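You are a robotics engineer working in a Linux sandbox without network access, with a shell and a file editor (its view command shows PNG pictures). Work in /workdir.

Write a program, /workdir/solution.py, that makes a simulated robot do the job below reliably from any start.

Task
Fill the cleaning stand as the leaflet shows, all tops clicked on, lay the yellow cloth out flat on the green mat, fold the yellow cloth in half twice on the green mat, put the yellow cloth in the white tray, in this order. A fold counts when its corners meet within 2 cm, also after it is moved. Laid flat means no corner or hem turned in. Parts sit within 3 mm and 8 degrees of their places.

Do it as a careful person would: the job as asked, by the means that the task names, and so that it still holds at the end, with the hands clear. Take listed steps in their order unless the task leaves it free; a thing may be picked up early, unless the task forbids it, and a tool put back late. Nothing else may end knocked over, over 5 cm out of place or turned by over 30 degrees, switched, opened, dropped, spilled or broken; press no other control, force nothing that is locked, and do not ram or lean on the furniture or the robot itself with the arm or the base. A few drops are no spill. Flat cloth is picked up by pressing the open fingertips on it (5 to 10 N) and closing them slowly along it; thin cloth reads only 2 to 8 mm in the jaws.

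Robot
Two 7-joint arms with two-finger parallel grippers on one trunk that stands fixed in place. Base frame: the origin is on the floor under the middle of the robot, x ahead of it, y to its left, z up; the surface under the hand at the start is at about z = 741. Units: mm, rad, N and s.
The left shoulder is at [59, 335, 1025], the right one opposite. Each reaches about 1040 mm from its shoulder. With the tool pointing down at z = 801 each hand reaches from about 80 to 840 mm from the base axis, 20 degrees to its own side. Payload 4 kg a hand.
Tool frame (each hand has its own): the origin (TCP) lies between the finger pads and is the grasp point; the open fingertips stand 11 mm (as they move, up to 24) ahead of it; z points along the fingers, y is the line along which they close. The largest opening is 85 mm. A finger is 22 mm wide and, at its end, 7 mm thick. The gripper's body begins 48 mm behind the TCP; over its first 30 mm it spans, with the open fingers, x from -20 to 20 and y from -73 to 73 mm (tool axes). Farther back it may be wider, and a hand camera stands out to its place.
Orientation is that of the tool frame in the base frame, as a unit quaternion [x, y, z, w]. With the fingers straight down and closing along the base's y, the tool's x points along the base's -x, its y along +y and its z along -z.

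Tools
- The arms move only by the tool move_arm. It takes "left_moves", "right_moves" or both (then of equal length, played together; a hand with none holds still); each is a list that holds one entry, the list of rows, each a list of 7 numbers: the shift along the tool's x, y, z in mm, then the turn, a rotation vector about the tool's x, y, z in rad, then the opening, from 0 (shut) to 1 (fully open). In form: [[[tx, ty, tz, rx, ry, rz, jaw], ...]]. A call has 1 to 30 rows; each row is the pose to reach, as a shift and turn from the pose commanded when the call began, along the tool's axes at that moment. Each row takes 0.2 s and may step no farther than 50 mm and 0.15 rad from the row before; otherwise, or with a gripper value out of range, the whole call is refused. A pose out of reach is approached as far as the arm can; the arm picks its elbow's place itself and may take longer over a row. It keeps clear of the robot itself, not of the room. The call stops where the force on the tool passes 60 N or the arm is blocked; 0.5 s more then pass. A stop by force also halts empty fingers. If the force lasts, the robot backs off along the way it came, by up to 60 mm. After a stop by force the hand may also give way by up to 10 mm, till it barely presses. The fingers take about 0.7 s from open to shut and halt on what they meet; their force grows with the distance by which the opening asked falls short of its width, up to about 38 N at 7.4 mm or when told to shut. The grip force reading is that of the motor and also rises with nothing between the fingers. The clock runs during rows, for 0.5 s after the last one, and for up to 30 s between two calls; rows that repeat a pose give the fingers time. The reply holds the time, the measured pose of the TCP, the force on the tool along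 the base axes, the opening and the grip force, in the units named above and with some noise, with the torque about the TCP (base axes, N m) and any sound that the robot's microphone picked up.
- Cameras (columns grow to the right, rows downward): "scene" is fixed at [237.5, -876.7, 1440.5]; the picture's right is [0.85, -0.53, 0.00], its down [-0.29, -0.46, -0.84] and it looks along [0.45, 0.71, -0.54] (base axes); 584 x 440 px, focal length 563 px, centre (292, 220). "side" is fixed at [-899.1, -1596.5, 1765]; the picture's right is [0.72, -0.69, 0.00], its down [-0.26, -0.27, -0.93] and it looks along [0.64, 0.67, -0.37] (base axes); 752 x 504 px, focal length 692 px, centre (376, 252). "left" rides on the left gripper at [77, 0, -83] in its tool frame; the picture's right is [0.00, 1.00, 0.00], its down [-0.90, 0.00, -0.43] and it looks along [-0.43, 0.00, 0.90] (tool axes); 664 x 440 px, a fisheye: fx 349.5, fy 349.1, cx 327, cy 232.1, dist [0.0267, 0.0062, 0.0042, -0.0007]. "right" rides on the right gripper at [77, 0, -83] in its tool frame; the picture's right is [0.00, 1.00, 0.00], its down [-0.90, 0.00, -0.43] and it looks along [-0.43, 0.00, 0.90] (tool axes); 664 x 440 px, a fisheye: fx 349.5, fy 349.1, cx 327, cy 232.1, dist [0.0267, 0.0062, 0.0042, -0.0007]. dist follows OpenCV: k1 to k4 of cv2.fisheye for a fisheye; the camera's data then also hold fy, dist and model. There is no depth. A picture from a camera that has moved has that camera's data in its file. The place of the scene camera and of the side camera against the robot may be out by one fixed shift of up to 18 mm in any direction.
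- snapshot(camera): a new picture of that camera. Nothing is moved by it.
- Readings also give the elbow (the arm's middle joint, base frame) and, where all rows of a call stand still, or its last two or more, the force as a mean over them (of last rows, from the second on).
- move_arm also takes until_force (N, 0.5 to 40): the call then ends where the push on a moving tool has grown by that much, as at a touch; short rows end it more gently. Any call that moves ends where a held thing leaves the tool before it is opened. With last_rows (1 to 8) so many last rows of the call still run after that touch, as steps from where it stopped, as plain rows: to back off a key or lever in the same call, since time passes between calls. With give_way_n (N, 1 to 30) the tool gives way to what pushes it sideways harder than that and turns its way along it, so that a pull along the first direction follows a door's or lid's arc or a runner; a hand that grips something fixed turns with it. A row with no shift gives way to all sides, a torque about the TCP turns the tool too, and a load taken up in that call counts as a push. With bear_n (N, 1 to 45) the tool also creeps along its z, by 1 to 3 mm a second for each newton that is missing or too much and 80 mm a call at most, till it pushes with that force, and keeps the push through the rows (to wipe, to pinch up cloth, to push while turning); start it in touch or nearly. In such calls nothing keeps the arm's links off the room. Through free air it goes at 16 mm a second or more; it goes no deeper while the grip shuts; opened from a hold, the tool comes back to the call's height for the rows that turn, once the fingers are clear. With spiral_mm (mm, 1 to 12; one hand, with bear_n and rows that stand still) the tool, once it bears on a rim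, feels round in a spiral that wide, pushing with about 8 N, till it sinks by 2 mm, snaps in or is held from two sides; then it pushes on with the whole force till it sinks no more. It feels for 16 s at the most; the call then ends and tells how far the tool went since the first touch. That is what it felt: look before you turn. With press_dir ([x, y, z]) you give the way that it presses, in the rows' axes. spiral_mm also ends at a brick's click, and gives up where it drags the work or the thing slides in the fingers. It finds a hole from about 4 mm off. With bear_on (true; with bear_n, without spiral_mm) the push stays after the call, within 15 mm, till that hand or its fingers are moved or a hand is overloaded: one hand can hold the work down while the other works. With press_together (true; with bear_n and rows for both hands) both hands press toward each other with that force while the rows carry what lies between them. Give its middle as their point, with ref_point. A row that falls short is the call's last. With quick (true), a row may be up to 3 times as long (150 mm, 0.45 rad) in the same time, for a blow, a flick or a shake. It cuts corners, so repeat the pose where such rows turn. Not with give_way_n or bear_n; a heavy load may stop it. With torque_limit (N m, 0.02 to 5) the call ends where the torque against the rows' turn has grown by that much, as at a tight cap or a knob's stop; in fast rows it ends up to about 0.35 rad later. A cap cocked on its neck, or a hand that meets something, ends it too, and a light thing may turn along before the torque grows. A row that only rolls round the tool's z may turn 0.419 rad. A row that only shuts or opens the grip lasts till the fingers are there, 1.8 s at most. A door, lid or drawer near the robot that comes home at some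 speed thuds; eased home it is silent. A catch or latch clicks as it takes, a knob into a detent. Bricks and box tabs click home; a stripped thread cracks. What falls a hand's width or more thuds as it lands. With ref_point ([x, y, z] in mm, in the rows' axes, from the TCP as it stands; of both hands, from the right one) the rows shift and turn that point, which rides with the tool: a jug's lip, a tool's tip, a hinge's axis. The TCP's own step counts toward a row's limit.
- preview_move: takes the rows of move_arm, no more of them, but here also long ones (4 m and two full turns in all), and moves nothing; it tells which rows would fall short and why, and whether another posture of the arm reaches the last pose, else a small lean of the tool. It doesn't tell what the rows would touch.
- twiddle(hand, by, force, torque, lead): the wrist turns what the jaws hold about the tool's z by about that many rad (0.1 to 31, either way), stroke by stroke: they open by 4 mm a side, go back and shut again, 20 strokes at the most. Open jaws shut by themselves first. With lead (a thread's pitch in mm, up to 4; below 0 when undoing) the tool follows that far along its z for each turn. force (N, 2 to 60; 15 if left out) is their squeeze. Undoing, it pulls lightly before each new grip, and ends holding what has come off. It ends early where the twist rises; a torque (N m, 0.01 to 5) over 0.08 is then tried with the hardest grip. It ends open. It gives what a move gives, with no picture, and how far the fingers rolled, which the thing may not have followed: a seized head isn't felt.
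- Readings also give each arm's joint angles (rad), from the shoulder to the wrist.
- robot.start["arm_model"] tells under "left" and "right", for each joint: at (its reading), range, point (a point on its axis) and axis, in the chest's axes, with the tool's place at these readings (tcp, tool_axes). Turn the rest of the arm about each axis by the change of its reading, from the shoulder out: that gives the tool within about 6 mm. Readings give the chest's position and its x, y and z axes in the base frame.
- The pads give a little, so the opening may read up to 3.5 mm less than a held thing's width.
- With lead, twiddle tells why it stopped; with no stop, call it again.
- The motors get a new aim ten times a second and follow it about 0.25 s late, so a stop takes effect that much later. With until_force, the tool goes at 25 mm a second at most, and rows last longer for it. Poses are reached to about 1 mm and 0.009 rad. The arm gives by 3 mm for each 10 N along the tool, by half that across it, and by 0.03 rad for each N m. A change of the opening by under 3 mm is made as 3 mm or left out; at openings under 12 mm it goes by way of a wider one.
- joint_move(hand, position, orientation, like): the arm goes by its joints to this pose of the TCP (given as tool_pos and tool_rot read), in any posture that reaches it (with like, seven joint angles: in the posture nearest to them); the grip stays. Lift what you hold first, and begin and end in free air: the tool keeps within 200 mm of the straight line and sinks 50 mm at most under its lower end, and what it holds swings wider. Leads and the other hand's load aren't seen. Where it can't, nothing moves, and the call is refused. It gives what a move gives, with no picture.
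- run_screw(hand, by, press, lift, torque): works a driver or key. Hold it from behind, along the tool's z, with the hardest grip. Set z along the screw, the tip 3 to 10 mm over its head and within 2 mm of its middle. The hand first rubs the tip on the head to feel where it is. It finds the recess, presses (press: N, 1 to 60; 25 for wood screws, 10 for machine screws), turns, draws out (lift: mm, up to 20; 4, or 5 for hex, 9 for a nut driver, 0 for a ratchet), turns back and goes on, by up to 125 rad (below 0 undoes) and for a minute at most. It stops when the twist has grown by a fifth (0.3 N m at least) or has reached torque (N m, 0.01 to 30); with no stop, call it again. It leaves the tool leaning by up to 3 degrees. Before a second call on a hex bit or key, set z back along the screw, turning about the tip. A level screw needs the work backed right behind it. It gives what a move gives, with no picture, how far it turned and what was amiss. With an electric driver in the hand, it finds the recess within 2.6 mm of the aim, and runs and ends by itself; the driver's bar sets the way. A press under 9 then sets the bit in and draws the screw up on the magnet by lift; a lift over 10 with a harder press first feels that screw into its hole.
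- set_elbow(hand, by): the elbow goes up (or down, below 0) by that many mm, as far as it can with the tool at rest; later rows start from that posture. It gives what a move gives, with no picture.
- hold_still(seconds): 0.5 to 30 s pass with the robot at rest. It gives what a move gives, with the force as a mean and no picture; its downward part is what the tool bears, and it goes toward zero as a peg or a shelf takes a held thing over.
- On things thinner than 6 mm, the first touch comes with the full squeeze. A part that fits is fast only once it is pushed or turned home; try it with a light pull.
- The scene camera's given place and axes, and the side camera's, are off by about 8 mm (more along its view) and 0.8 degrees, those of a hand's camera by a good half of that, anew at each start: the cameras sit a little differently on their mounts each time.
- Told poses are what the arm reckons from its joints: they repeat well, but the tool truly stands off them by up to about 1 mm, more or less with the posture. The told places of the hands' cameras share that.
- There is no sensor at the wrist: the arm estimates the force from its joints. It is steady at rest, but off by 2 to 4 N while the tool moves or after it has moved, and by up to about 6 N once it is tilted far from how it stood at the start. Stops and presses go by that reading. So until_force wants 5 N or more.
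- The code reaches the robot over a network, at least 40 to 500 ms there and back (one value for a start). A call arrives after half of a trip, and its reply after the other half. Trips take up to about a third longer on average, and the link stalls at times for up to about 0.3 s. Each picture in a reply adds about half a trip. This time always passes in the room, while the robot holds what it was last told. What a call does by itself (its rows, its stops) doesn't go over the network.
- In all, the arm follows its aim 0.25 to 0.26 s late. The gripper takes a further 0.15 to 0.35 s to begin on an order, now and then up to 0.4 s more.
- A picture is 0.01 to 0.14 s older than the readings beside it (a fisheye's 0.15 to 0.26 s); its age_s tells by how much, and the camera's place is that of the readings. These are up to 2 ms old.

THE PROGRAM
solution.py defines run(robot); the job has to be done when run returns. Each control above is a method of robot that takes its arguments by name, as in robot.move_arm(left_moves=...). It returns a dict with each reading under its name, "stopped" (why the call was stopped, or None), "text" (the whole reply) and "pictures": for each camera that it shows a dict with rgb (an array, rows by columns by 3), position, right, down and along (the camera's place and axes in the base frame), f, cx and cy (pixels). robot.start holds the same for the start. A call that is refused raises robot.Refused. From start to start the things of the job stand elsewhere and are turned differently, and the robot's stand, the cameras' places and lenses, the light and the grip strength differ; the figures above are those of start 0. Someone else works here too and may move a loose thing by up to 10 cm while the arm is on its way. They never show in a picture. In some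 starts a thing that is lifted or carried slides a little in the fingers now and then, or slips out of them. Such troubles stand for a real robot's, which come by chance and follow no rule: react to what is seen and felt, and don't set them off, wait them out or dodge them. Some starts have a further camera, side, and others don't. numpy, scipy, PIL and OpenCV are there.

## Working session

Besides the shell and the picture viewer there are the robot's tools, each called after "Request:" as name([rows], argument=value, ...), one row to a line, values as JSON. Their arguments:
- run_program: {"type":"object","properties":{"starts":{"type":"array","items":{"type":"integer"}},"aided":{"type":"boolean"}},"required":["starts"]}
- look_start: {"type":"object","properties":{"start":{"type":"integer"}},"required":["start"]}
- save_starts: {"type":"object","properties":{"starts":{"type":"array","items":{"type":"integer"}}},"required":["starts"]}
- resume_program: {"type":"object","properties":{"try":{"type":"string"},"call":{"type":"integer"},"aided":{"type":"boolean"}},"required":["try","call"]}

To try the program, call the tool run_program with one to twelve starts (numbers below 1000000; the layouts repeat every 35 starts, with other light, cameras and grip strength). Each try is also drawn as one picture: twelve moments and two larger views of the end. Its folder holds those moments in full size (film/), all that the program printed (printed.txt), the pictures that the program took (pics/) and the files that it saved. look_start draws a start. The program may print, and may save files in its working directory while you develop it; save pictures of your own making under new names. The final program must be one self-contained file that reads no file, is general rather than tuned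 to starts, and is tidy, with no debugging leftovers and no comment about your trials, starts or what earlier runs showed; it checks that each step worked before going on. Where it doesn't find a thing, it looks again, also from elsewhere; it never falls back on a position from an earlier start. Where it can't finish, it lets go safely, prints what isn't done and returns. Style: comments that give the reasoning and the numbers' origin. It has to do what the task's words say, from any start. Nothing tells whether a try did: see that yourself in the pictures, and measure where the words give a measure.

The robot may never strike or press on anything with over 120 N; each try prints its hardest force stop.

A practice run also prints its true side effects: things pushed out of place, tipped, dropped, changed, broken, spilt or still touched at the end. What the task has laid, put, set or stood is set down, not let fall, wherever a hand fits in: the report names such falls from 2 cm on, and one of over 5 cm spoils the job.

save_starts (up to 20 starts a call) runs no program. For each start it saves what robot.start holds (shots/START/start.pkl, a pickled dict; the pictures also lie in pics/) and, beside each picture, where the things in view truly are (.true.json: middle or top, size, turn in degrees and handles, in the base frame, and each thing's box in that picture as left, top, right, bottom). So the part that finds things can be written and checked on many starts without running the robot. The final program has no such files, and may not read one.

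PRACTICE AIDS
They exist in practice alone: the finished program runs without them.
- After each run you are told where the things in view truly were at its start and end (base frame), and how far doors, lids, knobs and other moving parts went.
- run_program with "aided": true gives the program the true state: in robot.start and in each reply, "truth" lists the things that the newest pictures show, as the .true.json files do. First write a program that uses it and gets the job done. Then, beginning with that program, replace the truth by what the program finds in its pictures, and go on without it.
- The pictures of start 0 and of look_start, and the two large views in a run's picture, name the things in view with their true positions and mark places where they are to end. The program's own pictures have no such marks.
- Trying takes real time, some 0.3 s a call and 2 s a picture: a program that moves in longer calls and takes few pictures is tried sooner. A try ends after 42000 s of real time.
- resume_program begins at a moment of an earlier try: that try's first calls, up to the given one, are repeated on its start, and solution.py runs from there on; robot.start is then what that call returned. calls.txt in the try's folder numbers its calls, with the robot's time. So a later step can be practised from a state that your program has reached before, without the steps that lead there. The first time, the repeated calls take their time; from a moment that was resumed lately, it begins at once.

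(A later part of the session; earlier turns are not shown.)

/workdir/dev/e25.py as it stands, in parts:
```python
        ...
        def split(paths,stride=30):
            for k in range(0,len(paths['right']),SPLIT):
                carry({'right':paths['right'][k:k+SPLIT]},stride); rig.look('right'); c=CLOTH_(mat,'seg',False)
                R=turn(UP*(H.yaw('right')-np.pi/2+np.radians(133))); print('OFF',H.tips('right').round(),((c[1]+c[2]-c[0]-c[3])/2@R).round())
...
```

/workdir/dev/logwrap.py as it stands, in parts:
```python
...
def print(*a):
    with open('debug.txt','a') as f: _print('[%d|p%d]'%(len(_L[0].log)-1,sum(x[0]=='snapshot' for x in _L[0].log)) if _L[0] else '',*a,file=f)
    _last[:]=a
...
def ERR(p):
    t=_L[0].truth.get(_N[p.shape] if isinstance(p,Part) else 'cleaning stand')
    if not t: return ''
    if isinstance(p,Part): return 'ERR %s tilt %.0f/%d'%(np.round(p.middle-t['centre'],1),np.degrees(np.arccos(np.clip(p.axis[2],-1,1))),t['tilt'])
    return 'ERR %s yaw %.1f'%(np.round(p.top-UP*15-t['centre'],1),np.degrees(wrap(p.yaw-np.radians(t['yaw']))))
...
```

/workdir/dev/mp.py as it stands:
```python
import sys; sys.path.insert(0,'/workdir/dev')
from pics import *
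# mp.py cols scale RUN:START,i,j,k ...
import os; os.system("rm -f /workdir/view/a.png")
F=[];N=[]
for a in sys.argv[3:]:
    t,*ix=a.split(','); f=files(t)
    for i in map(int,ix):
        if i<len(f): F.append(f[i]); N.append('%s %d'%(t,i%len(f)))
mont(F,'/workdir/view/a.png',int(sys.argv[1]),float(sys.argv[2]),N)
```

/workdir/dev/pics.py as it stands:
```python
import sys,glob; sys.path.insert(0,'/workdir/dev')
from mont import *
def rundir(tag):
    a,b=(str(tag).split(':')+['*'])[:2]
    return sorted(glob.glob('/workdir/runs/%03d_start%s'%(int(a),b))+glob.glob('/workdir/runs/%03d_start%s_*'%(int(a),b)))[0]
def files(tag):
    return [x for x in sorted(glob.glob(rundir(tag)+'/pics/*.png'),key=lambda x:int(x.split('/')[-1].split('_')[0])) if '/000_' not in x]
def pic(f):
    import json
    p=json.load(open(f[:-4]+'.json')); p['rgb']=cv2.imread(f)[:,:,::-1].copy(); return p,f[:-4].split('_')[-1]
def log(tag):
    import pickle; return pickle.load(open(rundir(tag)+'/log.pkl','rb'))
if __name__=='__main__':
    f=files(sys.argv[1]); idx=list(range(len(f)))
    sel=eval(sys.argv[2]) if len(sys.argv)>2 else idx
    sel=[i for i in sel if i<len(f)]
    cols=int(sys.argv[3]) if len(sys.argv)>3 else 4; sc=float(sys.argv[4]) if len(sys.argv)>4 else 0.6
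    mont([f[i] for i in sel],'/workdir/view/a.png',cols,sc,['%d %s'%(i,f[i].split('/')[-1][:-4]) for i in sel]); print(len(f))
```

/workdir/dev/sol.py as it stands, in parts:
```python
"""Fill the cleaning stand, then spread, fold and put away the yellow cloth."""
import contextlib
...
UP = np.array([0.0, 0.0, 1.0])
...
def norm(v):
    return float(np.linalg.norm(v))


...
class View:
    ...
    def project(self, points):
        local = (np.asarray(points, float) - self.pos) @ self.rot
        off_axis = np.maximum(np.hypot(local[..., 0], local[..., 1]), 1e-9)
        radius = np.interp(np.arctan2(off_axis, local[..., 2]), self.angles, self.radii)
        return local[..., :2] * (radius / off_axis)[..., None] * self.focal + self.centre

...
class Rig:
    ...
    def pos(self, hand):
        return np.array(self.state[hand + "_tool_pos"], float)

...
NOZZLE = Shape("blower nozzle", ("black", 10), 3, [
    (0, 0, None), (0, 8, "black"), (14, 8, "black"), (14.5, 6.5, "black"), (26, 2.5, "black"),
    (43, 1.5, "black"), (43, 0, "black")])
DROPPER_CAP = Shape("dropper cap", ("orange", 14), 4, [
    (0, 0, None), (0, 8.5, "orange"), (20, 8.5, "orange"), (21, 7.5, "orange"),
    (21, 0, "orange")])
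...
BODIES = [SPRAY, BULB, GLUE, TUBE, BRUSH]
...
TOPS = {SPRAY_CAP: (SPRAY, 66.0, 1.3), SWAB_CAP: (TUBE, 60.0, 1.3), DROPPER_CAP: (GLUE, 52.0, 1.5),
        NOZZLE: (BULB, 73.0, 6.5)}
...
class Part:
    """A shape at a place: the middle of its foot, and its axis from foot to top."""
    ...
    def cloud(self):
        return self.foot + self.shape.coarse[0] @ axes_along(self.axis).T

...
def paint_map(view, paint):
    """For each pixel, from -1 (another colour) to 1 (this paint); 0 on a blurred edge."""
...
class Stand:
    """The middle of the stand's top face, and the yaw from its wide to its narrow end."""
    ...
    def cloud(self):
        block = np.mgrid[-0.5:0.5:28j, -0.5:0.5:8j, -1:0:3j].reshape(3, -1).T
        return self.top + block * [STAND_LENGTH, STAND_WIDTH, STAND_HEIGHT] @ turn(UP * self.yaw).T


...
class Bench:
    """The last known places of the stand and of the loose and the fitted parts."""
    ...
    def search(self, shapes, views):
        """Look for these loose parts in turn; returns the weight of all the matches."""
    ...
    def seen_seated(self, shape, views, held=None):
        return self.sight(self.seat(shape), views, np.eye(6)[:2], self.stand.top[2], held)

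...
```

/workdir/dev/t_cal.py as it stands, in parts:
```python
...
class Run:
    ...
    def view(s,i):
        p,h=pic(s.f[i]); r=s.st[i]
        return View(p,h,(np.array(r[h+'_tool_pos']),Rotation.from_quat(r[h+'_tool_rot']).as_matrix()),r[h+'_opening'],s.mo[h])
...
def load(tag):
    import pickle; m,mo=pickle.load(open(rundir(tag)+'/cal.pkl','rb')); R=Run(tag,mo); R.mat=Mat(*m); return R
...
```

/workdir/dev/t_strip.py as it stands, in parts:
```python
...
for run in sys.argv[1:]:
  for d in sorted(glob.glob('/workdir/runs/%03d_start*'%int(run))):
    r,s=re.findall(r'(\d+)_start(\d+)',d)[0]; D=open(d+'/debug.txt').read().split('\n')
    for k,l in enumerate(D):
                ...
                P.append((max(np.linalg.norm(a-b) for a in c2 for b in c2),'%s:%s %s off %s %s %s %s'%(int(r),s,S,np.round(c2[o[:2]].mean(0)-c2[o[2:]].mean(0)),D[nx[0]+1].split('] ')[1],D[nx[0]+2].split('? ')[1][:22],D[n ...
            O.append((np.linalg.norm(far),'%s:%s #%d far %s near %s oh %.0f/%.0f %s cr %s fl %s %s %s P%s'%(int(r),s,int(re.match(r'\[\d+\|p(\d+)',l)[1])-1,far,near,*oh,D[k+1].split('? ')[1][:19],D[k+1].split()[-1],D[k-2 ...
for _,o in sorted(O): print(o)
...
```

```bash
cd /workdir/dev && cat > t_noz.py <<'E'
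from t_cal import *
import re,io,contextlib
for run in sys.argv[1:]:
  for d in sorted(glob.glob('/workdir/runs/%03d_start*'%int(run))):
    r,s=re.findall(r'(\d+)_start(\d+)',d)[0]; tag='%d:%s'%(int(r),s); R=load(tag); D=open(d+'/debug.txt').read().split('\n')
    P=lambda l:int(re.match(r'\[\d+\|p(\d+)',l)[1])
    def share(shape,idx,fitted):
        t=R.tr[idx[-1]]['cleaning stand']; B=Bench(R.mat); B.stand=Stand(np.array(t['centre'])+14*UP,np.radians(t['yaw'])); B.fitted=set(fitted)
        f=io.StringIO()
        with contextlib.redirect_stdout(f): B.seen_seated(shape,[R.view(i) for i in idx])
        return f.getvalue().split('share')[1].strip()+' '+re.search(r'\[.*\]',f.getvalue())[0].replace(' 0.  ]',']').replace('  ',' ')
    ALL=BODIES+list(TOPS)
    k=[i for i,l in enumerate(D) if 'in hand blower nozzle' in l]
    if not k: continue
    neg=P([l for l in D[:k[-1]] if '] align' in l][-1]); pos=[P(l) for l in D[k[-1]:] if 'sight blower nozzle' in l]
    if len(pos)<2: continue
    kd=[i for i,l in enumerate(D) if 'in hand dropper' in l]; negd=P([l for l in D[:kd[-1]] if '] align' in l][-1])
    sys.stdout.write('%s neg %s | one %s | two %s | insp %s || dropper neg %s pos %s\n'%(tag,share(NOZZLE,[neg-2,neg-1],ALL),share(NOZZLE,[pos[0]-1],ALL),share(NOZZLE,[pos[1]-2,pos[1]-1],ALL),share(NOZZLE,[pos[-1]-2,pos[-1]-1],ALL)[:4],share(DROPPER_CAP,[negd-2,negd-1],ALL[:-1])[:4],share(DROPPER_CAP,[pos[-1]-2,pos[-1]-1],ALL)[:4]))
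E
python3 t_noz.py 88 89 90
```

```text
88:65 neg 0.18 [-3.15 4.  ] | one 0.75 [-0.45 2.  ] | two 0.79 [-0.25 0.25 ] | insp 0.78 || dropper neg 0.00 pos 0.90
88:66 neg 0.18 [-1.6  5.15 ] | one 0.75 [1.25 4.15] | two 0.78 [0.75 1.75] | insp 0.76 || dropper neg 0.00 pos 0.94
88:74 neg 0.18 [-2.  3.4 0. ] | one 0.70 [0.15 0. ] | two 0.80 [ 0. -1. 0.] | insp 0.76 || dropper neg 0.00 pos 0.94
88:75 neg 0.21 [2.55 3.7 ] | one 0.70 [0.4 1.75] | two 0.80 [0.75 0. ] | insp 0.80 || dropper neg 0.00 pos 0.94
88:79 neg 0.18 [-1.25 4.75 ] | one 0.70 [-0.4  2.15 ] | two 0.80 [-0.4 0.6 0. ] | insp 0.79 || dropper neg 0.00 pos 0.92
88:80 neg 0.17 [3.15 5. ] | one 0.71 [1.75 2.6 ] | two 0.77 [1.4 1.25] | insp 0.78 || dropper neg 0.00 pos 0.90
88:81 neg 0.17 [3.75 6. ] | one 0.73 [-0.15 2.7 ] | two 0.79 [0.  1.55] | insp 0.78 || dropper neg 0.00 pos 0.95
88:82 neg 0.18 [1.15 4.9 ] | one 0.72 [-0.15 2.4 ] | two 0.79 [-0.25 0.75 ] | insp 0.77 || dropper neg 0.00 pos 0.94
88:83 neg 0.17 [0.75 4.4 ] | one 0.70 [-0.15 3.4 ] | two 0.75 [-0.4  1.45 ] | insp 0.75 || dropper neg 0.00 pos 0.89
88:92 neg 0.18 [1.75 3.7 ] | one 0.69 [1. 2.4 0. ] | two 0.80 [1.  0.75] | insp 0.78 || dropper neg 0.00 pos 0.93
88:95 neg 0.18 [1.85 4.55] | one 0.67 [0.75 1. ] | two 0.77 [0.85 0.15] | insp 0.76 || dropper neg 0.00 pos 0.94
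89:140 neg 0.18 [-2.  5.15 ] | one 0.74 [-0.15 2.75 ] | two 0.79 [-0.4  0.75 ] | insp 0.79 || dropper neg 0.00 pos 0.91
89:141 neg 0.17 [-0.25 4.25 ] | one 0.70 [-0.6  2.25 ] | two 0.78 [-0.4 0.6 0. ] | insp 0.74 || dropper neg 0.00 pos 0.94
89:153 neg 0.17 [-1.  5.25 ] | one 0.72 [0. 2.4 0. ] | two 0.80 [0.25 1.15] | insp 0.78 || dropper neg 0.00 pos 0.93
89:155 neg 0.17 [-1.4 4.  0. ] | one 0.67 [1.25 0.85] | two 0.79 [ 1.15 -0.85 ] | insp 0.75 || dropper neg 0.00 pos 0.95
89:156 neg 0.19 [-1.45 6.15 ] | one 0.74 [-0.25 1.6 ] | two 0.81 [-0.6  0.15 ] | insp 0.78 || dropper neg 0.00 pos 0.94
89:158 neg 0.17 [0.3 4. 0. ] | one 0.72 [-1.15 2.15 ] | two 0.76 [-1.  0.6 0. ] | insp 0.76 || dropper neg 0.00 pos 0.95
89:159 neg 0.17 [2.45 4.25] | one 0.67 [1.  2.45] | two 0.77 [0.85 1. ] | insp 0.74 || dropper neg 0.00 pos 0.93
89:160 neg 0.18 [-1.15 3.  ] | one 0.70 [0.6 0.75] | two 0.79 [ 0. -0.6 0. ] | insp 0.79 || dropper neg 0.00 pos 0.93
89:164 neg 0.18 [-0.85 4.85 ] | one 0.68 [0. 3. 0.] | two 0.76 [0. 1.4 0. ] | insp 0.77 || dropper neg 0.00 pos 0.93
89:166 neg 0.17 [2.4 4.85] | one 0.71 [0.6 1.45] | two 0.80 [0.75 0.75] | insp 0.78 || dropper neg 0.00 pos 0.94
89:167 neg 0.16 [-2.15 5.  ] | one 0.73 [0.15 2.85] | two 0.77 [0.15 1. ] | insp 0.78 || dropper neg 0.00 pos 0.90
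89:168 neg 0.16 [0.  5.25] | one 0.68 [1.15 3.15] | two 0.78 [0.75 1.15] | insp 0.77 || dropper neg 0.00 pos 0.95
90:159 neg 0.16 [1.6 4. 0. ] | one 0.68 [1.25 1.75] | two 0.76 [1.25 0.25] | insp 0.76 || dropper neg 0.00 pos 0.90
90:177 neg 0.17 [0. 5. 0.] | one 0.70 [1. 2. 0.] | two 0.81 [1.15 0.4 ] | insp 0.77 || dropper neg 0.00 pos 0.95
90:178 neg 0.19 [1.75 6.4 ] | one 0.74 [-0.15 3.4 ] | two 0.81 [0.15 2. ] | insp 0.81 || dropper neg 0.00 pos 0.91
90:181 neg 0.18 [-3.15 3.6 ] | one 0.71 [-1.15 0.15 ] | two 0.80 [-1.4 -0.6 0. ] | insp 0.78 || dropper neg 0.00 pos 0.94
90:182 neg 0.16 [1. 4.6 0. ] | one 0.71 [0.15 2.4 ] | two 0.79 [-0.25 0.75 ] | insp 0.79 || dropper neg 0.00 pos 0.94
90:183 neg 0.17 [-0.9  4.75 ] | one 0.71 [0.75 1.4 ] | two 0.79 [0.6 0. 0. ] | insp 0.76 || dropper neg 0.00 pos 0.94
90:189 neg 0.18 [-1.75 3.85 ] | one 0.71 [1.15 1.4 ] | two 0.79 [ 1.15 -0.15 ] | insp 0.77 || dropper neg 0.00 pos 0.95
90:192 neg 0.17 [0.75 4.55] | one 0.70 [0.85 2. ] | two 0.79 [0.75 0.4 ] | insp 0.75 || dropper neg 0.00 pos 0.94
90:196 neg 0.16 [-2.4  3.85 ] | one 0.72 [1.  1.25] | two 0.80 [0.75 1.15] | insp 0.78 || dropper neg 0.00 pos 0.94
90:198 neg 0.19 [-2.  4.15 ] | one 0.73 [0.4 2.85] | two 0.79 [0.  0.85] | insp 0.79 || dropper neg 0.00 pos 0.92
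90:204 neg 0.18 [1.45 4.25] | one 0.74 [0.6 1.45] | two 0.79 [0.25 0.6 ] | insp 0.78 || dropper neg 0.00 pos 0.94
90:207 neg 0.16 [0.15 4.55] | one 0.68 [0.6 1.6 0. ] | two 0.77 [0.25 0.15] | insp 0.74 || dropper neg 0.00 pos 0.94
```

```bash
cd /workdir/dev && cat > t_margin.py <<'E'
import glob,re,collections,numpy as np
S=collections.defaultdict(list)
for d in sorted(set(glob.glob('/workdir/runs/07[45]_start*')+glob.glob('/workdir/runs/08[89]_start*')+glob.glob('/workdir/runs/09*_start*'))):
    try: D=open(d+'/debug.txt').read().split('\n')
    except: continue
    tag=d.split('/')[-1].replace('_start',':').lstrip('0')
    for k,l in enumerate(D):
        if m:=re.search(r'sight (\w+ \w+) \[.*?\] share ([\d.]+)(?: ERR \[(.*?)\] tilt (\d+))?',l):
            if m[3] and np.linalg.norm(np.array(m[3].split(),float))>5: continue
            S['sight '+m[1]+(' lying' if m[4] and 45<int(m[4])<135 else '')].append((float(m[2]),tag+'#'+re.match(r'\[\d+\|p(\d+)',l)[1]))
        if m:=re.search(r'in hand (\w+ \w+) ([-\d.]+) foot ([-\d.]+) .* share ([\d.]+)',l):
            S['inhand share '+m[1]].append((float(m[4]),tag)); S['inhand -|slide| '+m[1]].append((-abs(float(m[3])),tag))
        if m:=re.search(r'\] stand ([\d.]+)',l): S['stand'].append((round(float(m[1]),2),tag))
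        if m:=re.search(r'\] tray \(np.float32\(([\d.]+)',l): S['tray'].append((round(float(m[1]),2),tag)) if '159' not in tag else 0
        if m:=re.search(r'\] still ([\d.]+)',l): S['-still'].append((-round(float(m[1]),1),tag))
for k in sorted(S):
    v=sorted(S[k]); print(k,len(v),'med',v[len(v)//2][0],' '.join('%s(%s)'%x for x in v[:6]))
T=collections.Counter()
for d in sorted(set(glob.glob('/workdir/runs/08[89]_start*')+glob.glob('/workdir/runs/09*_start*'))):
    for l in open(d+'/debug.txt'):
        if 'TROUBLE' in l: T[l.split('TROUBLE')[1].strip()[:70]]+=1
for k,v in T.most_common(): print(v,k)
E
python3 t_margin.py
```

```text
-still 240 med -0.8 -3.4(75:130) -3.4(89:166) -2.8(74:68) -2.8(90:196) -2.5(75:73) -2.5(75:84)
inhand -|slide| blower bulb 60 med -0.2 -2.5(90:198) -0.7(75:87) -0.6(74:63) -0.6(74:71) -0.6(75:72) -0.6(88:80)
inhand -|slide| blower nozzle 58 med -0.7 -2.6(89:160) -2.0(88:66) -1.6(74:69) -1.4(88:95) -1.4(90:183) -1.2(75:104)
inhand -|slide| dropper cap 60 med -0.4 -1.4(88:94) -1.3(74:77) -1.2(74:71) -1.2(89:156) -1.2(89:167) -1.0(74:67)
inhand -|slide| glue remover 60 med -0.9 -1.8(74:62) -1.5(90:183) -1.4(74:77) -1.4(90:181) -1.3(88:74) -1.3(88:83)
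inhand -|slide| lens brush 60 med -1.3 -1.8(75:65) -1.8(75:84) -1.8(88:94) -1.8(88:95) -1.7(89:166) -1.6(74:71)
inhand -|slide| spray bottle 62 med -0.8 -4.0(74:63) -2.8(89:168) -1.3(88:82) -1.2(74:63) -1.2(74:77) -1.2(89:155)
inhand -|slide| spray cap 60 med -0.7 -1.4(89:168) -1.3(75:93) -1.2(74:67) -1.2(89:164) -1.1(88:83) -1.1(89:141)
inhand -|slide| swab cap 60 med -0.4 -1.5(88:94) -1.0(88:92) -0.9(74:95) -0.9(90:196) -0.8(74:63) -0.8(75:104)
inhand -|slide| swab tube 60 med -0.6 -1.5(88:80) -1.4(75:111) -1.4(88:94) -1.2(74:62) -1.1(90:204) -1.0(75:104)
inhand share blower bulb 60 med 0.97 0.96(74:64) 0.96(74:78) 0.96(75:65) 0.96(75:91) 0.96(75:93) 0.96(88:80)
inhand share blower nozzle 58 med 0.93 0.89(74:76) 0.91(74:68) 0.91(75:104) 0.91(89:159) 0.91(89:168) 0.92(74:63)
inhand share dropper cap 60 med 0.95 0.91(74:95) 0.92(88:83) 0.93(74:69) 0.93(75:65) 0.93(75:84) 0.93(88:65)
inhand share glue remover 60 med 1.44 1.2(88:80) 1.22(89:159) 1.23(88:75) 1.3(90:159) 1.33(74:62) 1.33(89:141)
inhand share lens brush 60 med 0.9 0.8(90:196) 0.81(89:153) 0.83(75:87) 0.85(90:204) 0.86(75:84) 0.86(75:93)
inhand share spray bottle 62 med 0.92 0.87(74:63) 0.88(74:62) 0.88(89:167) 0.89(89:168) 0.9(74:63) 0.9(88:83)
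inhand share spray cap 60 med 0.93 0.86(89:166) 0.86(90:198) 0.88(75:111) 0.88(89:158) 0.88(90:182) 0.89(89:156)
inhand share swab cap 60 med 0.95 0.92(74:63) 0.92(75:113) 0.92(90:159) 0.93(74:71) 0.93(88:83) 0.93(89:168)
inhand share swab tube 60 med 0.89 0.84(74:95) 0.85(75:84) 0.85(88:83) 0.85(89:141) 0.86(74:71) 0.86(88:79)
sight blower bulb 438 med 0.95 0.93(74:62#26) 0.93(74:71#26) 0.93(74:78#26) 0.93(88:83#26) 0.93(89:159#26) 0.93(89:167#26)
sight blower bulb lying 3 med 0.97 0.96(89:155#30) 0.97(75:91#31) 0.98(75:91#30)
sight blower nozzle 268 med 0.56 0.0(74:62#66) 0.0(74:63#75) 0.0(74:64#74) 0.0(74:67#79) 0.0(74:68#66) 0.0(74:69#65)
sight blower nozzle lying 100 med 0.84 0.61(74:62#60) 0.61(88:82#72) 0.63(74:95#70) 0.66(74:78#85) 0.66(75:113#75) 0.66(75:130#61)
sight dropper cap 200 med 0.94 0.83(90:198#56) 0.83(90:198#66) 0.84(88:83#57) 0.85(90:159#66) 0.86(74:95#68) 0.86(75:65#58)
sight dropper cap lying 157 med 0.95 0.91(74:62#51) 0.91(74:71#52) 0.91(74:71#61) 0.91(89:155#60) 0.92(74:62#52) 0.92(74:63#59)
sight glue remover 441 med 1.34 0.62(89:159#49) 0.62(90:159#40) 0.67(89:159#40) 0.73(88:82#40) 0.74(89:167#30) 0.75(74:95#72)
sight lens brush 443 med 0.72 0.0(74:62#40) 0.0(74:63#48) 0.0(74:64#40) 0.0(74:64#49) 0.0(74:67#40) 0.0(74:68#41)
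sight spray bottle 443 med 0.88 0.81(74:63#30) 0.81(74:76#22) 0.81(75:113#22) 0.81(88:83#22) 0.81(89:158#22) 0.82(74:71#19)
sight spray cap 184 med 0.9 0.77(88:80#70) 0.79(74:71#41) 0.81(89:156#88) 0.81(90:198#84) 0.82(74:71#80) 0.82(75:111#69)
sight swab cap 184 med 0.9 0.79(89:158#50) 0.81(90:192#50) 0.82(74:70#59) 0.82(75:104#50) 0.82(75:87#50) 0.82(88:65#50)
sight swab tube 440 med 0.72 0.0(75:84#40) 0.0(88:95#41) 0.06(88:95#63) 0.23(88:81#61) 0.32(90:207#40) 0.34(89:164#70)
sight swab tube lying 3 med 0.89 0.85(74:68#31) 0.89(90:196#38) 0.93(90:196#39)
stand 121 med 0.97 0.66(90:196) 0.67(74:78) 0.67(88:65) 0.67(89:168) 0.68(88:79) 0.69(75:65)
tray 171 med 0.91 0.49(89:164) 0.63(89:164) 0.69(75:130) 0.71(75:130) 0.72(74:95) 0.72(89:164)
13 no second corner lies open
9 the blower nozzle is not in its place
9 the cloth is not in the fingers
8 the white tray is not in view
7 the blower nozzle is no longer where it was
5 the dropper cap is no longer where it was
4 the spray cap is no longer where it was
3 the strip's end slipped from the fingers
3 the left elbow would come too near the wall
2 stopped in row 9 (left hand): the held thing left the tool; the comman
1 the glue remover is not in view
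1 stopped in row 13 (left hand): the held thing left the tool; the comma
1 stopped in row 7 (left hand): the held thing left the tool; the comman
1 stopped in row 26 (left hand): the held thing left the tool; the comma
1 stopped (left hand): the held thing left the tool; the commanded pose 
1 the blower bulb is no longer where it was
1 stopped in row 17 (left hand): the held thing left the tool; the comma
1 the spray bottle caught on its way in
1 there is no way to grip the dropper cap
1 stopped in row 13 (right hand): the held thing left the tool; the comm
1 the swab cap is no longer where it was
1 stopped in row 8 (left hand): the held thing left the tool; the comman
1 stopped in row 19 (left hand): the held thing left the tool; the comma
```

```bash
cd /workdir/dev && python3 - <<'E'
import glob,re,collections,numpy as np
S=collections.defaultdict(list)
for d in sorted(set(glob.glob('/workdir/runs/07[45]_start*')+glob.glob('/workdir/runs/08[89]_start*')+glob.glob('/workdir/runs/09*_start*'))):
    try: D=open(d+'/debug.txt').read().split('\n')
    except: continue
    tag=d.split('/')[-1].replace('_start',':').lstrip('0')
    for k,l in enumerate(D):
        if m:=re.search(r'sight (\w+ \w+) \[.*?\] share ([\d.]+)(?: ERR \[(.*?)\] tilt (\d+))?',l):
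            if m[3] and np.linalg.norm(np.array(m[3].split(),float))>5: continue
            t=tag+'#%d'%(int(re.match(r'\[\d+\|p(\d+)',l)[1])-1)
            if 'grip plan' in D[k-1]: S['loose '+m[1]+(' lying' if m[4] and 45<int(m[4])<135 else '')].append((float(m[2]),t))
            if 'in hand' in D[k-1]: S['beside '+m[1]].append((float(m[2]),t))
            cur=[x for x in D[:k] if '=====' in x]
            if cur and m[1]=='swab tube' and 'swab cap' in cur[-1] and any('align' in x for x in D[k:k+3]): S['find tube'].append((float(m[2]),t))
for k in sorted(S):
    v=sorted(S[k]); print(k,len(v),'med',v[len(v)//2][0],' '.join('%s(%s)'%x for x in v[:7]))
E
grep -l "too near the wall" ../runs/0{88,89,90}*/debug.txt; grep -h -B6 "too near the wall" ../runs/0{89,90}*/debug.txt | cut -c1-150 | head -40
```

```text
beside blower bulb 58 med 0.95 0.95(74:63#72) 0.95(74:67#76) 0.95(74:69#62) 0.95(74:70#72) 0.95(74:71#73) 0.95(74:76#64) 0.95(74:78#88)
beside glue remover 60 med 1.55 1.46(88:79#74) 1.49(88:80#56) 1.49(88:92#54) 1.49(89:141#63) 1.51(75:104#55) 1.51(75:73#56) 1.51(75:84#55)
beside spray bottle 60 med 0.88 0.86(74:69#41) 0.86(74:71#41) 0.86(88:83#41) 0.86(89:158#41) 0.86(89:159#50) 0.86(90:159#41) 0.87(74:63#49)
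beside swab tube 60 med 0.82 0.77(74:71#47) 0.78(88:83#47) 0.78(90:159#47) 0.79(89:141#47) 0.79(89:159#56) 0.79(90:196#63) 0.8(74:63#55)
find tube 61 med 0.75 0.7(88:83#45) 0.7(89:168#54) 0.71(74:71#45) 0.71(89:167#45) 0.71(90:196#61) 0.72(74:63#53) 0.72(75:113#45)
loose blower bulb 59 med 0.95 0.94(74:64#22) 0.94(74:69#22) 0.94(74:71#22) 0.94(75:104#22) 0.94(75:111#22) 0.94(75:65#22) 0.94(88:65#22)
loose blower bulb lying 3 med 0.97 0.96(89:155#29) 0.97(75:91#30) 0.98(75:91#29)
loose blower nozzle 61 med 0.58 0.48(89:164#61) 0.51(89:167#63) 0.52(74:64#70) 0.53(74:62#62) 0.53(74:71#72) 0.53(75:99#61) 0.53(88:66#63)
loose blower nozzle lying 100 med 0.84 0.61(74:62#59) 0.61(88:82#71) 0.63(74:95#69) 0.66(74:78#84) 0.66(75:113#74) 0.66(75:130#60) 0.66(88:79#78)
loose dropper cap 76 med 0.96 0.83(90:198#55) 0.83(90:198#65) 0.85(90:159#65) 0.86(88:79#69) 0.88(88:74#56) 0.93(90:196#80) 0.95(75:130#55)
loose dropper cap lying 115 med 0.95 0.91(74:62#50) 0.91(74:71#51) 0.91(74:71#60) 0.92(74:62#51) 0.92(74:63#58) 0.92(74:71#50) 0.92(74:71#53)
loose glue remover 60 med 1.43 1.23(88:94#26) 1.24(88:79#32) 1.25(74:68#26) 1.28(75:73#26) 1.28(89:164#26) 1.31(89:156#26) 1.31(90:178#26)
loose lens brush 60 med 0.82 0.74(90:189#34) 0.76(74:71#34) 0.76(89:167#34) 0.76(89:168#43) 0.78(75:84#34) 0.78(88:75#34) 0.78(88:95#35)
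loose spray bottle 323 med 0.89 0.82(74:71#18) 0.82(89:168#18) 0.83(74:78#18) 0.83(75:113#18) 0.83(89:158#18) 0.83(89:159#18) 0.83(90:159#18)
loose spray cap 60 med 0.92 0.79(74:71#40) 0.82(89:141#40) 0.83(75:99#40) 0.83(90:183#49) 0.85(90:204#40) 0.87(90:159#40) 0.88(90:181#40)
loose swab cap 60 med 0.94 0.9(74:95#56) 0.9(88:95#47) 0.91(75:130#47) 0.93(74:70#55) 0.93(74:71#46) 0.93(88:80#46) 0.93(89:167#46)
loose swab tube 62 med 0.79 0.72(90:196#39) 0.73(90:196#30) 0.74(74:71#30) 0.74(89:158#30) 0.74(90:196#46) 0.75(74:95#31) 0.75(88:79#36)
loose swab tube lying 3 med 0.89 0.85(74:68#30) 0.89(90:196#37) 0.93(90:196#38)
../runs/088_start82/debug.txt
../runs/090_start183/debug.txt
[308|p68] sight dropper cap [1.  1.6 0. ] share 0.91 ERR [ 0.4  0.7 -0.2] tilt 0/0
[308|p68] placed ([688.0, 393.0, 814.0], 0) ([688.0, 393.0, 786.0], 0)
[308|p68] ===== blower nozzle 1 612.4
[308|p68] grip plan [ 2.72 -0.61  0.12 36.73  7.  ]
[308|p68] grip plan [ 2.72 -0.61  0.12 36.73  7.  ]
[310|p68] staged
[328|p68] TROUBLE the left elbow would come too near the wall
--
[346|p74] search blower nozzle share 0.79 ERR [-0.2 -0.4 -0.7] tilt 90/90
[346|p74] SURVEY [] []
[346|p74] ===== blower nozzle 2 675.9
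[346|p74] grip plan [ 2.71 -0.61  0.12 36.73  7.  ]
[346|p74] grip plan [ 2.71 -0.61  0.12 36.73  7.  ]
[348|p74] staged
[366|p74] TROUBLE the left elbow would come too near the wall
```

```bash
cd /workdir/dev && python3 - <<'E'
import glob,re,collections,numpy as np
S=collections.defaultdict(list)
for d in sorted(set(glob.glob('/workdir/runs/06[289]_start*')+glob.glob('/workdir/runs/07[45]_start*')+glob.glob('/workdir/runs/08[89]_start*')+glob.glob('/workdir/runs/09*_start*'))):
    try: D=open(d+'/debug.txt').read().split('\n')
    except: continue
    tag=d.split('/')[-1].replace('_start',':').lstrip('0')
    for k,l in enumerate(D):
        if m:=re.search(r'sight (\w+ \w+) \[(.*?)\] share ([\d.]+)(?: ERR \[(.*?)\] tilt (\d+)/(\d+))?',l):
            if m[4] and (e:=np.linalg.norm(np.array(m[4].split(),float)))>4:
                S[m[1]].append((float(m[3]),'%s e%.0f d%.0f t%s/%s'%(tag,e,np.linalg.norm(np.array(m[2].split(),float)),m[5],m[6])))
for k in sorted(S):
    v=sorted(S[k])[::-1]; print(k,len(v),' '.join('%s(%s)'%x for x in v[:6]))
E
python3 mp.py 3 0.6 89:164,61 89:167,63 74:64,70; sed -n '/\[366|p74/,/placed/p' ../runs/090_start183/debug.txt | cut -c1-140 | head -24
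```

```text
blower bulb 5 0.01(69:51 e67 d15 t0/0) 0.0(89:155 e83 d40 t0/49) 0.0(75:91 e84 d40 t0/79) 0.0(69:55 e83 d40 t0/0) 0.0(62:30 e74 d40 t0/0)
blower nozzle 15 0.93(88:94 e834 d25 t90/102) 0.9(88:94 e837 d25 t90/102) 0.8(69:59 e4 d3 t0/1) 0.79(89:160 e4 d4 t0/1) 0.79(75:130 e4 d5 t0/0) 0.75(69:56 e4 d4 t0/1)
dropper cap 7 0.0(90:207 e117 d40 t90/90) 0.0(90:204 e113 d37 t0/0) 0.0(90:159 e53 d37 t0/90) 0.0(89:141 e93 d40 t90/90) 0.0(88:65 e84 d34 t90/90) 0.0(74:67 e136 d40 t90/90)
lens brush 8 0.0(90:183 e5 d0 t0/0) 0.0(89:159 e5 d0 t0/0) 0.0(89:156 e5 d0 t0/0) 0.0(88:79 e4 d0 t0/0) 0.0(74:95 e6 d0 t0/0) 0.0(74:77 e7 d0 t0/0)
spray bottle 1 0.87(75:113 e4 d4 t0/0)
spray cap 8 0.04(74:64 e34 d40 t0/0) 0.0(90:183 e120 d40 t0/0) 0.0(89:159 e65 d40 t0/0) 0.0(89:156 e46 d40 t0/0) 0.0(88:79 e83 d40 t0/0) 0.0(74:95 e104 d39 t0/0)
swab cap 2 0.0(90:181 e58 d40 t0/0) 0.0(69:59 e130 d37 t0/0)
swab tube 3 0.0(89:158 e7 d6 t0/0) 0.0(74:95 e7 d2 t0/0) 0.0(74:95 e5 d4 t0/0)
[366|p74] TROUBLE the left elbow would come too near the wall
[384|p80] stand 0.741183 ERR [ 0.5  0.8 -0.7] yaw -1.1
[384|p80] search blower nozzle share 0.81 ERR [-0.3 -0.3 -0.7] tilt 90/90
[384|p80] SURVEY [] []
[384|p80] ===== blower nozzle 3 744.2
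[384|p80] grip plan [-0.42  0.    0.   71.46  7.  ]
[384|p80] grip plan [-0.42  0.    0.   71.46  7.  ]
[388|p81] sight blower nozzle [0.   0.15 0.  ] share 0.84 ERR [-0.3 -0.1 -0.7] tilt 90/90
[391|p81] closed 16.1
[393|p81] set down at [-0.19 -0.22  0.  ]
[395|p81] ===== blower nozzle 3 775.7
[395|p81] grip plan [ 1.36 -0.61  0.   38.63  7.  ]
[395|p81] grip plan [ 1.36 -0.61  0.   38.63  7.  ]
[399|p82] sight blower nozzle [ 1.45 -2.7   0.  ] share 0.73 ERR [-0.3 -2.5 -0.7] tilt 90/90
[402|p82] closed 15.6
[402|p82] staged
[422|p82] set down at [0.12 0.06 3.93]
[424|p82] ===== blower nozzle 3 826.2
[424|p82] grip plan [-1.68  0.    0.   74.96  7.  ]
[430|p84] sight spray bottle [-1.  -0.4  0. ] share 0.92 ERR [ 0.   0.3 -0.7] tilt 0/0
[430|p84] sight blower bulb [-1.75 -0.75  0.  ] share 0.95 ERR [-0.4  0.4 -0.2] tilt 0/0
[430|p84] sight glue remover [0.75 0.25 0.  ] share 1.21 ERR [ 0.3  0.3 -0.7] tilt 0/0
[430|p84] sight swab tube [-0.15 -2.4   0.  ] share 0.65 ERR [-0.8 -0.6 -0.7] tilt 0/0
[430|p84] sight lens brush [ 0.15 -1.25  0.  ] share 0.77 ERR [-0.2  0.7 -0.2] tilt 0/0
```

View /workdir/view/a.png

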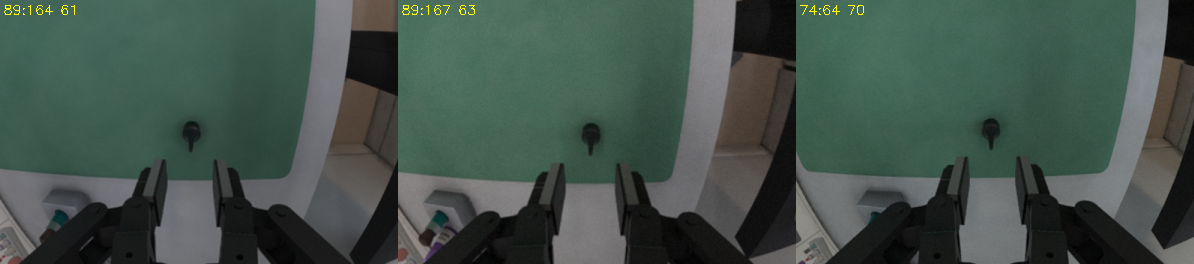

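```bash
cd /workdir && grep -h 'sight blower nozzle' runs/0[3-9]*/debug.txt | grep -v 'share 0.00' | python3 -c "
import sys,re,numpy as np
for l in sys.stdin:
    m=re.search(r'share ([\d.]+) ERR \[(.*?)\] tilt (\d+)/(\d+)',l)
    if m and (abs(int(m[3])-int(m[4]))>30 or np.linalg.norm(np.array(m[2].split(),float))>5): print(l.strip()[:130])
"; grep -h 'search blower nozzle' runs/0[789]*/debug.txt | grep 'tilt 0' | cut -c1-120; sed -n 122,165p dev/src/45_partsight.py
```

```text
[341|p77] sight blower nozzle [-1.2  -3.85  0.  ] share 0.78 ERR [-0.6 -5.4 -0.1] tilt 0/0
[352|p80] sight blower nozzle [-1.4 -3.4  0. ] share 0.81 ERR [-1.3 -5.3 -0.2] tilt 0/1
[347|p80] sight blower nozzle [-2.25 -4.35  0.  ] share 0.73 ERR [-1.8 -5.4  1.2] tilt 0/0
[339|p80] sight blower nozzle [-15.    19.85   0.  ] share 0.93 ERR [  40.9 -382.9  740.3] tilt 90/102
[362|p87] sight blower nozzle [-14.85  20.7    0.  ] share 0.90 ERR [  39.4 -388.9  740.3] tilt 90/102
[385|p94] sight blower nozzle [-5.25 24.55  0.  ] share 0.57 ERR [  48.6 -403.1  740.3] tilt 90/102
[408|p101] sight blower nozzle [-3.4 19.   0. ] share 0.49 ERR [  52.5 -375.4  740.3] tilt 90/102
[309|p68] search blower nozzle share 0.44 ERR [-0.1 -0.3  0.4] tilt 0/0
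def search_part(shape, views, unknown, mat):
    """Look for a loose part anywhere, standing or lying. Returns it, or None, and the weight
    of the match. Which end of a cap is open takes a closer look."""
    if shape is NOZZLE:  # the robot's own foot, seen past the bench's edge, is black too
        unknown = [mask | off_bench(view, mat) for view, mask in zip(views, unknown)]
    matcher = Matcher(shape, views, unknown)
    marks = [np.maximum(paint_map(view, shape.mark_paint), 0) for view in views]
    ground = bench_grid(mat, 2.0)
    lying = [heading(yaw) * np.cos(shape.rest_pitch) + UP * np.sin(shape.rest_pitch)
             for yaw in np.arange(16) * np.pi / 8]
    found = []
    for axes in ([UP], lying[:8], lying[8:]):
        models = [Part(shape, np.zeros(3), axis).resting_on(0) for axis in axes]
        # Spots where the views agree that the telling paint is at the height it would have.
        grid = ground + UP * models[0].at(shape.mark_height)[2]
        heat = cv2.GaussianBlur(seen_from_above(views, marks, unknown, grid), (0, 0), shape.radius / 2.5)
        peaks = heat * (heat == cv2.dilate(heat, disc(6)))
        spots = ground.reshape(-1, 3)[np.argsort(-peaks, axis=None)[:4]]
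        for spot in spots:
            trials = [model.moved(spot - model.at(shape.mark_height)).resting_on(mat.ground(spot)) for model in models]
            if len(trials) == 1:  # a ring of paint shows on the near side only, off the axis
                trials = [trials[0].moved([x, y, 0]) for x, y in itertools.product(range(-15, 16, 3), repeat=2)]
            best = trials[int(np.argmax(matcher.rate(trials, shape.coarse)[0]))]
            found.append(matcher.settle(best, sliding(best), (4.0, 1.5)))
    found.sort(key=lambda fit: -fit[1])
    part, weight, share = max((matcher.settle(part, sliding(part)) for part, _, _ in found[:4]), key=lambda fit: fit[1])
    print('search', shape.name, 'share %.2f' % share, ERR(part)) #DEV
    return (part.resting_on(mat.ground(part.middle)), weight) if share > 0.4 else (None, 0.0)


def right_way_round(part, view):
    """The part, reversed if it is a cap and the view shows its mouth at the other end."""
    facing = unit(view.pos - part.middle) @ part.axis
    if part.shape not in CAPS or abs(facing) < 0.3:
        return part
    # A mouth is dark within a lighter rim. A lid's edge may catch the light too, but not on
    # the side that is turned away from the camera.
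    end, aside = part.at(part.shape.height * (facing > 0)), unit(np.cross(part.axis, view.pos - part.middle))
    arc = np.array([turn(part.axis * angle) @ aside for angle in np.linspace(0.5, np.pi - 0.5, 11)])
    radii = part.shape.radius * np.linspace(0, 1, 21)[:, None, None]
    vivid = sample(view.value * view.saturation, view.project(end + radii * arc)).mean(axis=1)
    is_open = vivid[:10].min() < 0.86 * vivid[14:].max()
    print('mouth %.2f %.2f' % (vivid[:10].min() / vivid[14:].max(), facing), ERR(part)) #DEV
    return part.reversed() if is_open == (facing > 0) else part
```

```bash
cd /workdir/dev && cat > t_n2.py <<'E'
from t_cal import *
T=[]
for tag,i in (('89:164',61),('89:167',63),('74:64',70),('89:164',66)):
    R=load(tag); V=R.view(i); t=R.tr[i]['blower nozzle']; P=Part(NOZZLE,np.array(t['centre'])-21.5*UP); c=V.project(P.middle).astype(int)
    sl=np.s_[c[1]-45:c[1]+45,c[0]-30:c[0]+30]; up=lambda a:cv2.resize(a,None,fx=4,fy=4,interpolation=cv2.INTER_NEAREST)
    im=up(np.clip(V.rgb[sl][...,::-1]*2.0,0,255).astype(np.uint8)); pm=up(np.dstack([np.uint8(127+127*paint_map(V,'black')[sl])]*3))
    for p in V.project(P.cloud()): cv2.circle(pm,tuple(np.int32((p-c+[30,45]+.5)*4)),1,(0,0,255),-1)
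    T.append(np.vstack([im,pm])); print(V.hue[c[1]-8,c[0]-14:c[0]+15:2].round(),V.saturation[c[1]-8,c[0]-14:c[0]+15:2],V.value[c[1]-8,c[0]-14:c[0]+15:2],sep='\n')
cv2.imwrite('/workdir/view/a.png',np.hstack(T))
E
python3 t_n2.py
```

```text
[155. 158. 153. 158. 175. 180. 176. 161. 154. 173. 188. 177. 170. 171. 159.]
[0.29 0.27 0.17 0.15 0.15 0.14 0.14 0.14 0.17 0.15 0.14 0.13 0.17 0.15 0.22]
[0.39 0.24 0.25 0.24 0.23 0.22 0.22 0.23 0.24 0.24 0.24 0.25 0.25 0.25 0.28]
[150. 143. 145. 148. 175. 176. 156. 147. 158. 148. 153. 159. 185. 158. 156.]
[0.21 0.11 0.15 0.17 0.16 0.14 0.13 0.17 0.21 0.14 0.16 0.12 0.08 0.17 0.24]
[0.31 0.24 0.28 0.26 0.22 0.23 0.23 0.22 0.21 0.2  0.21 0.21 0.2  0.21 0.24]
[154. 169. 189. 176. 156. 163. 158. 156. 164. 157. 161. 166. 169. 170. 157.]
[0.16 0.09 0.08 0.13 0.14 0.13 0.13 0.14 0.16 0.19 0.13 0.11 0.18 0.24 0.34]
[0.26 0.26 0.23 0.2  0.2  0.2  0.22 0.22 0.22 0.22 0.22 0.23 0.24 0.27 0.48]
[152. 152. 155. 153. 152. 155. 165. 167. 162. 161. 159. 155. 153. 152. 152.]
[0.33 0.33 0.33 0.32 0.31 0.31 0.26 0.2  0.18 0.18 0.26 0.3  0.29 0.3  0.31]
[0.78 0.77 0.74 0.72 0.65 0.44 0.3  0.27 0.26 0.28 0.36 0.54 0.68 0.72 0.73]
```

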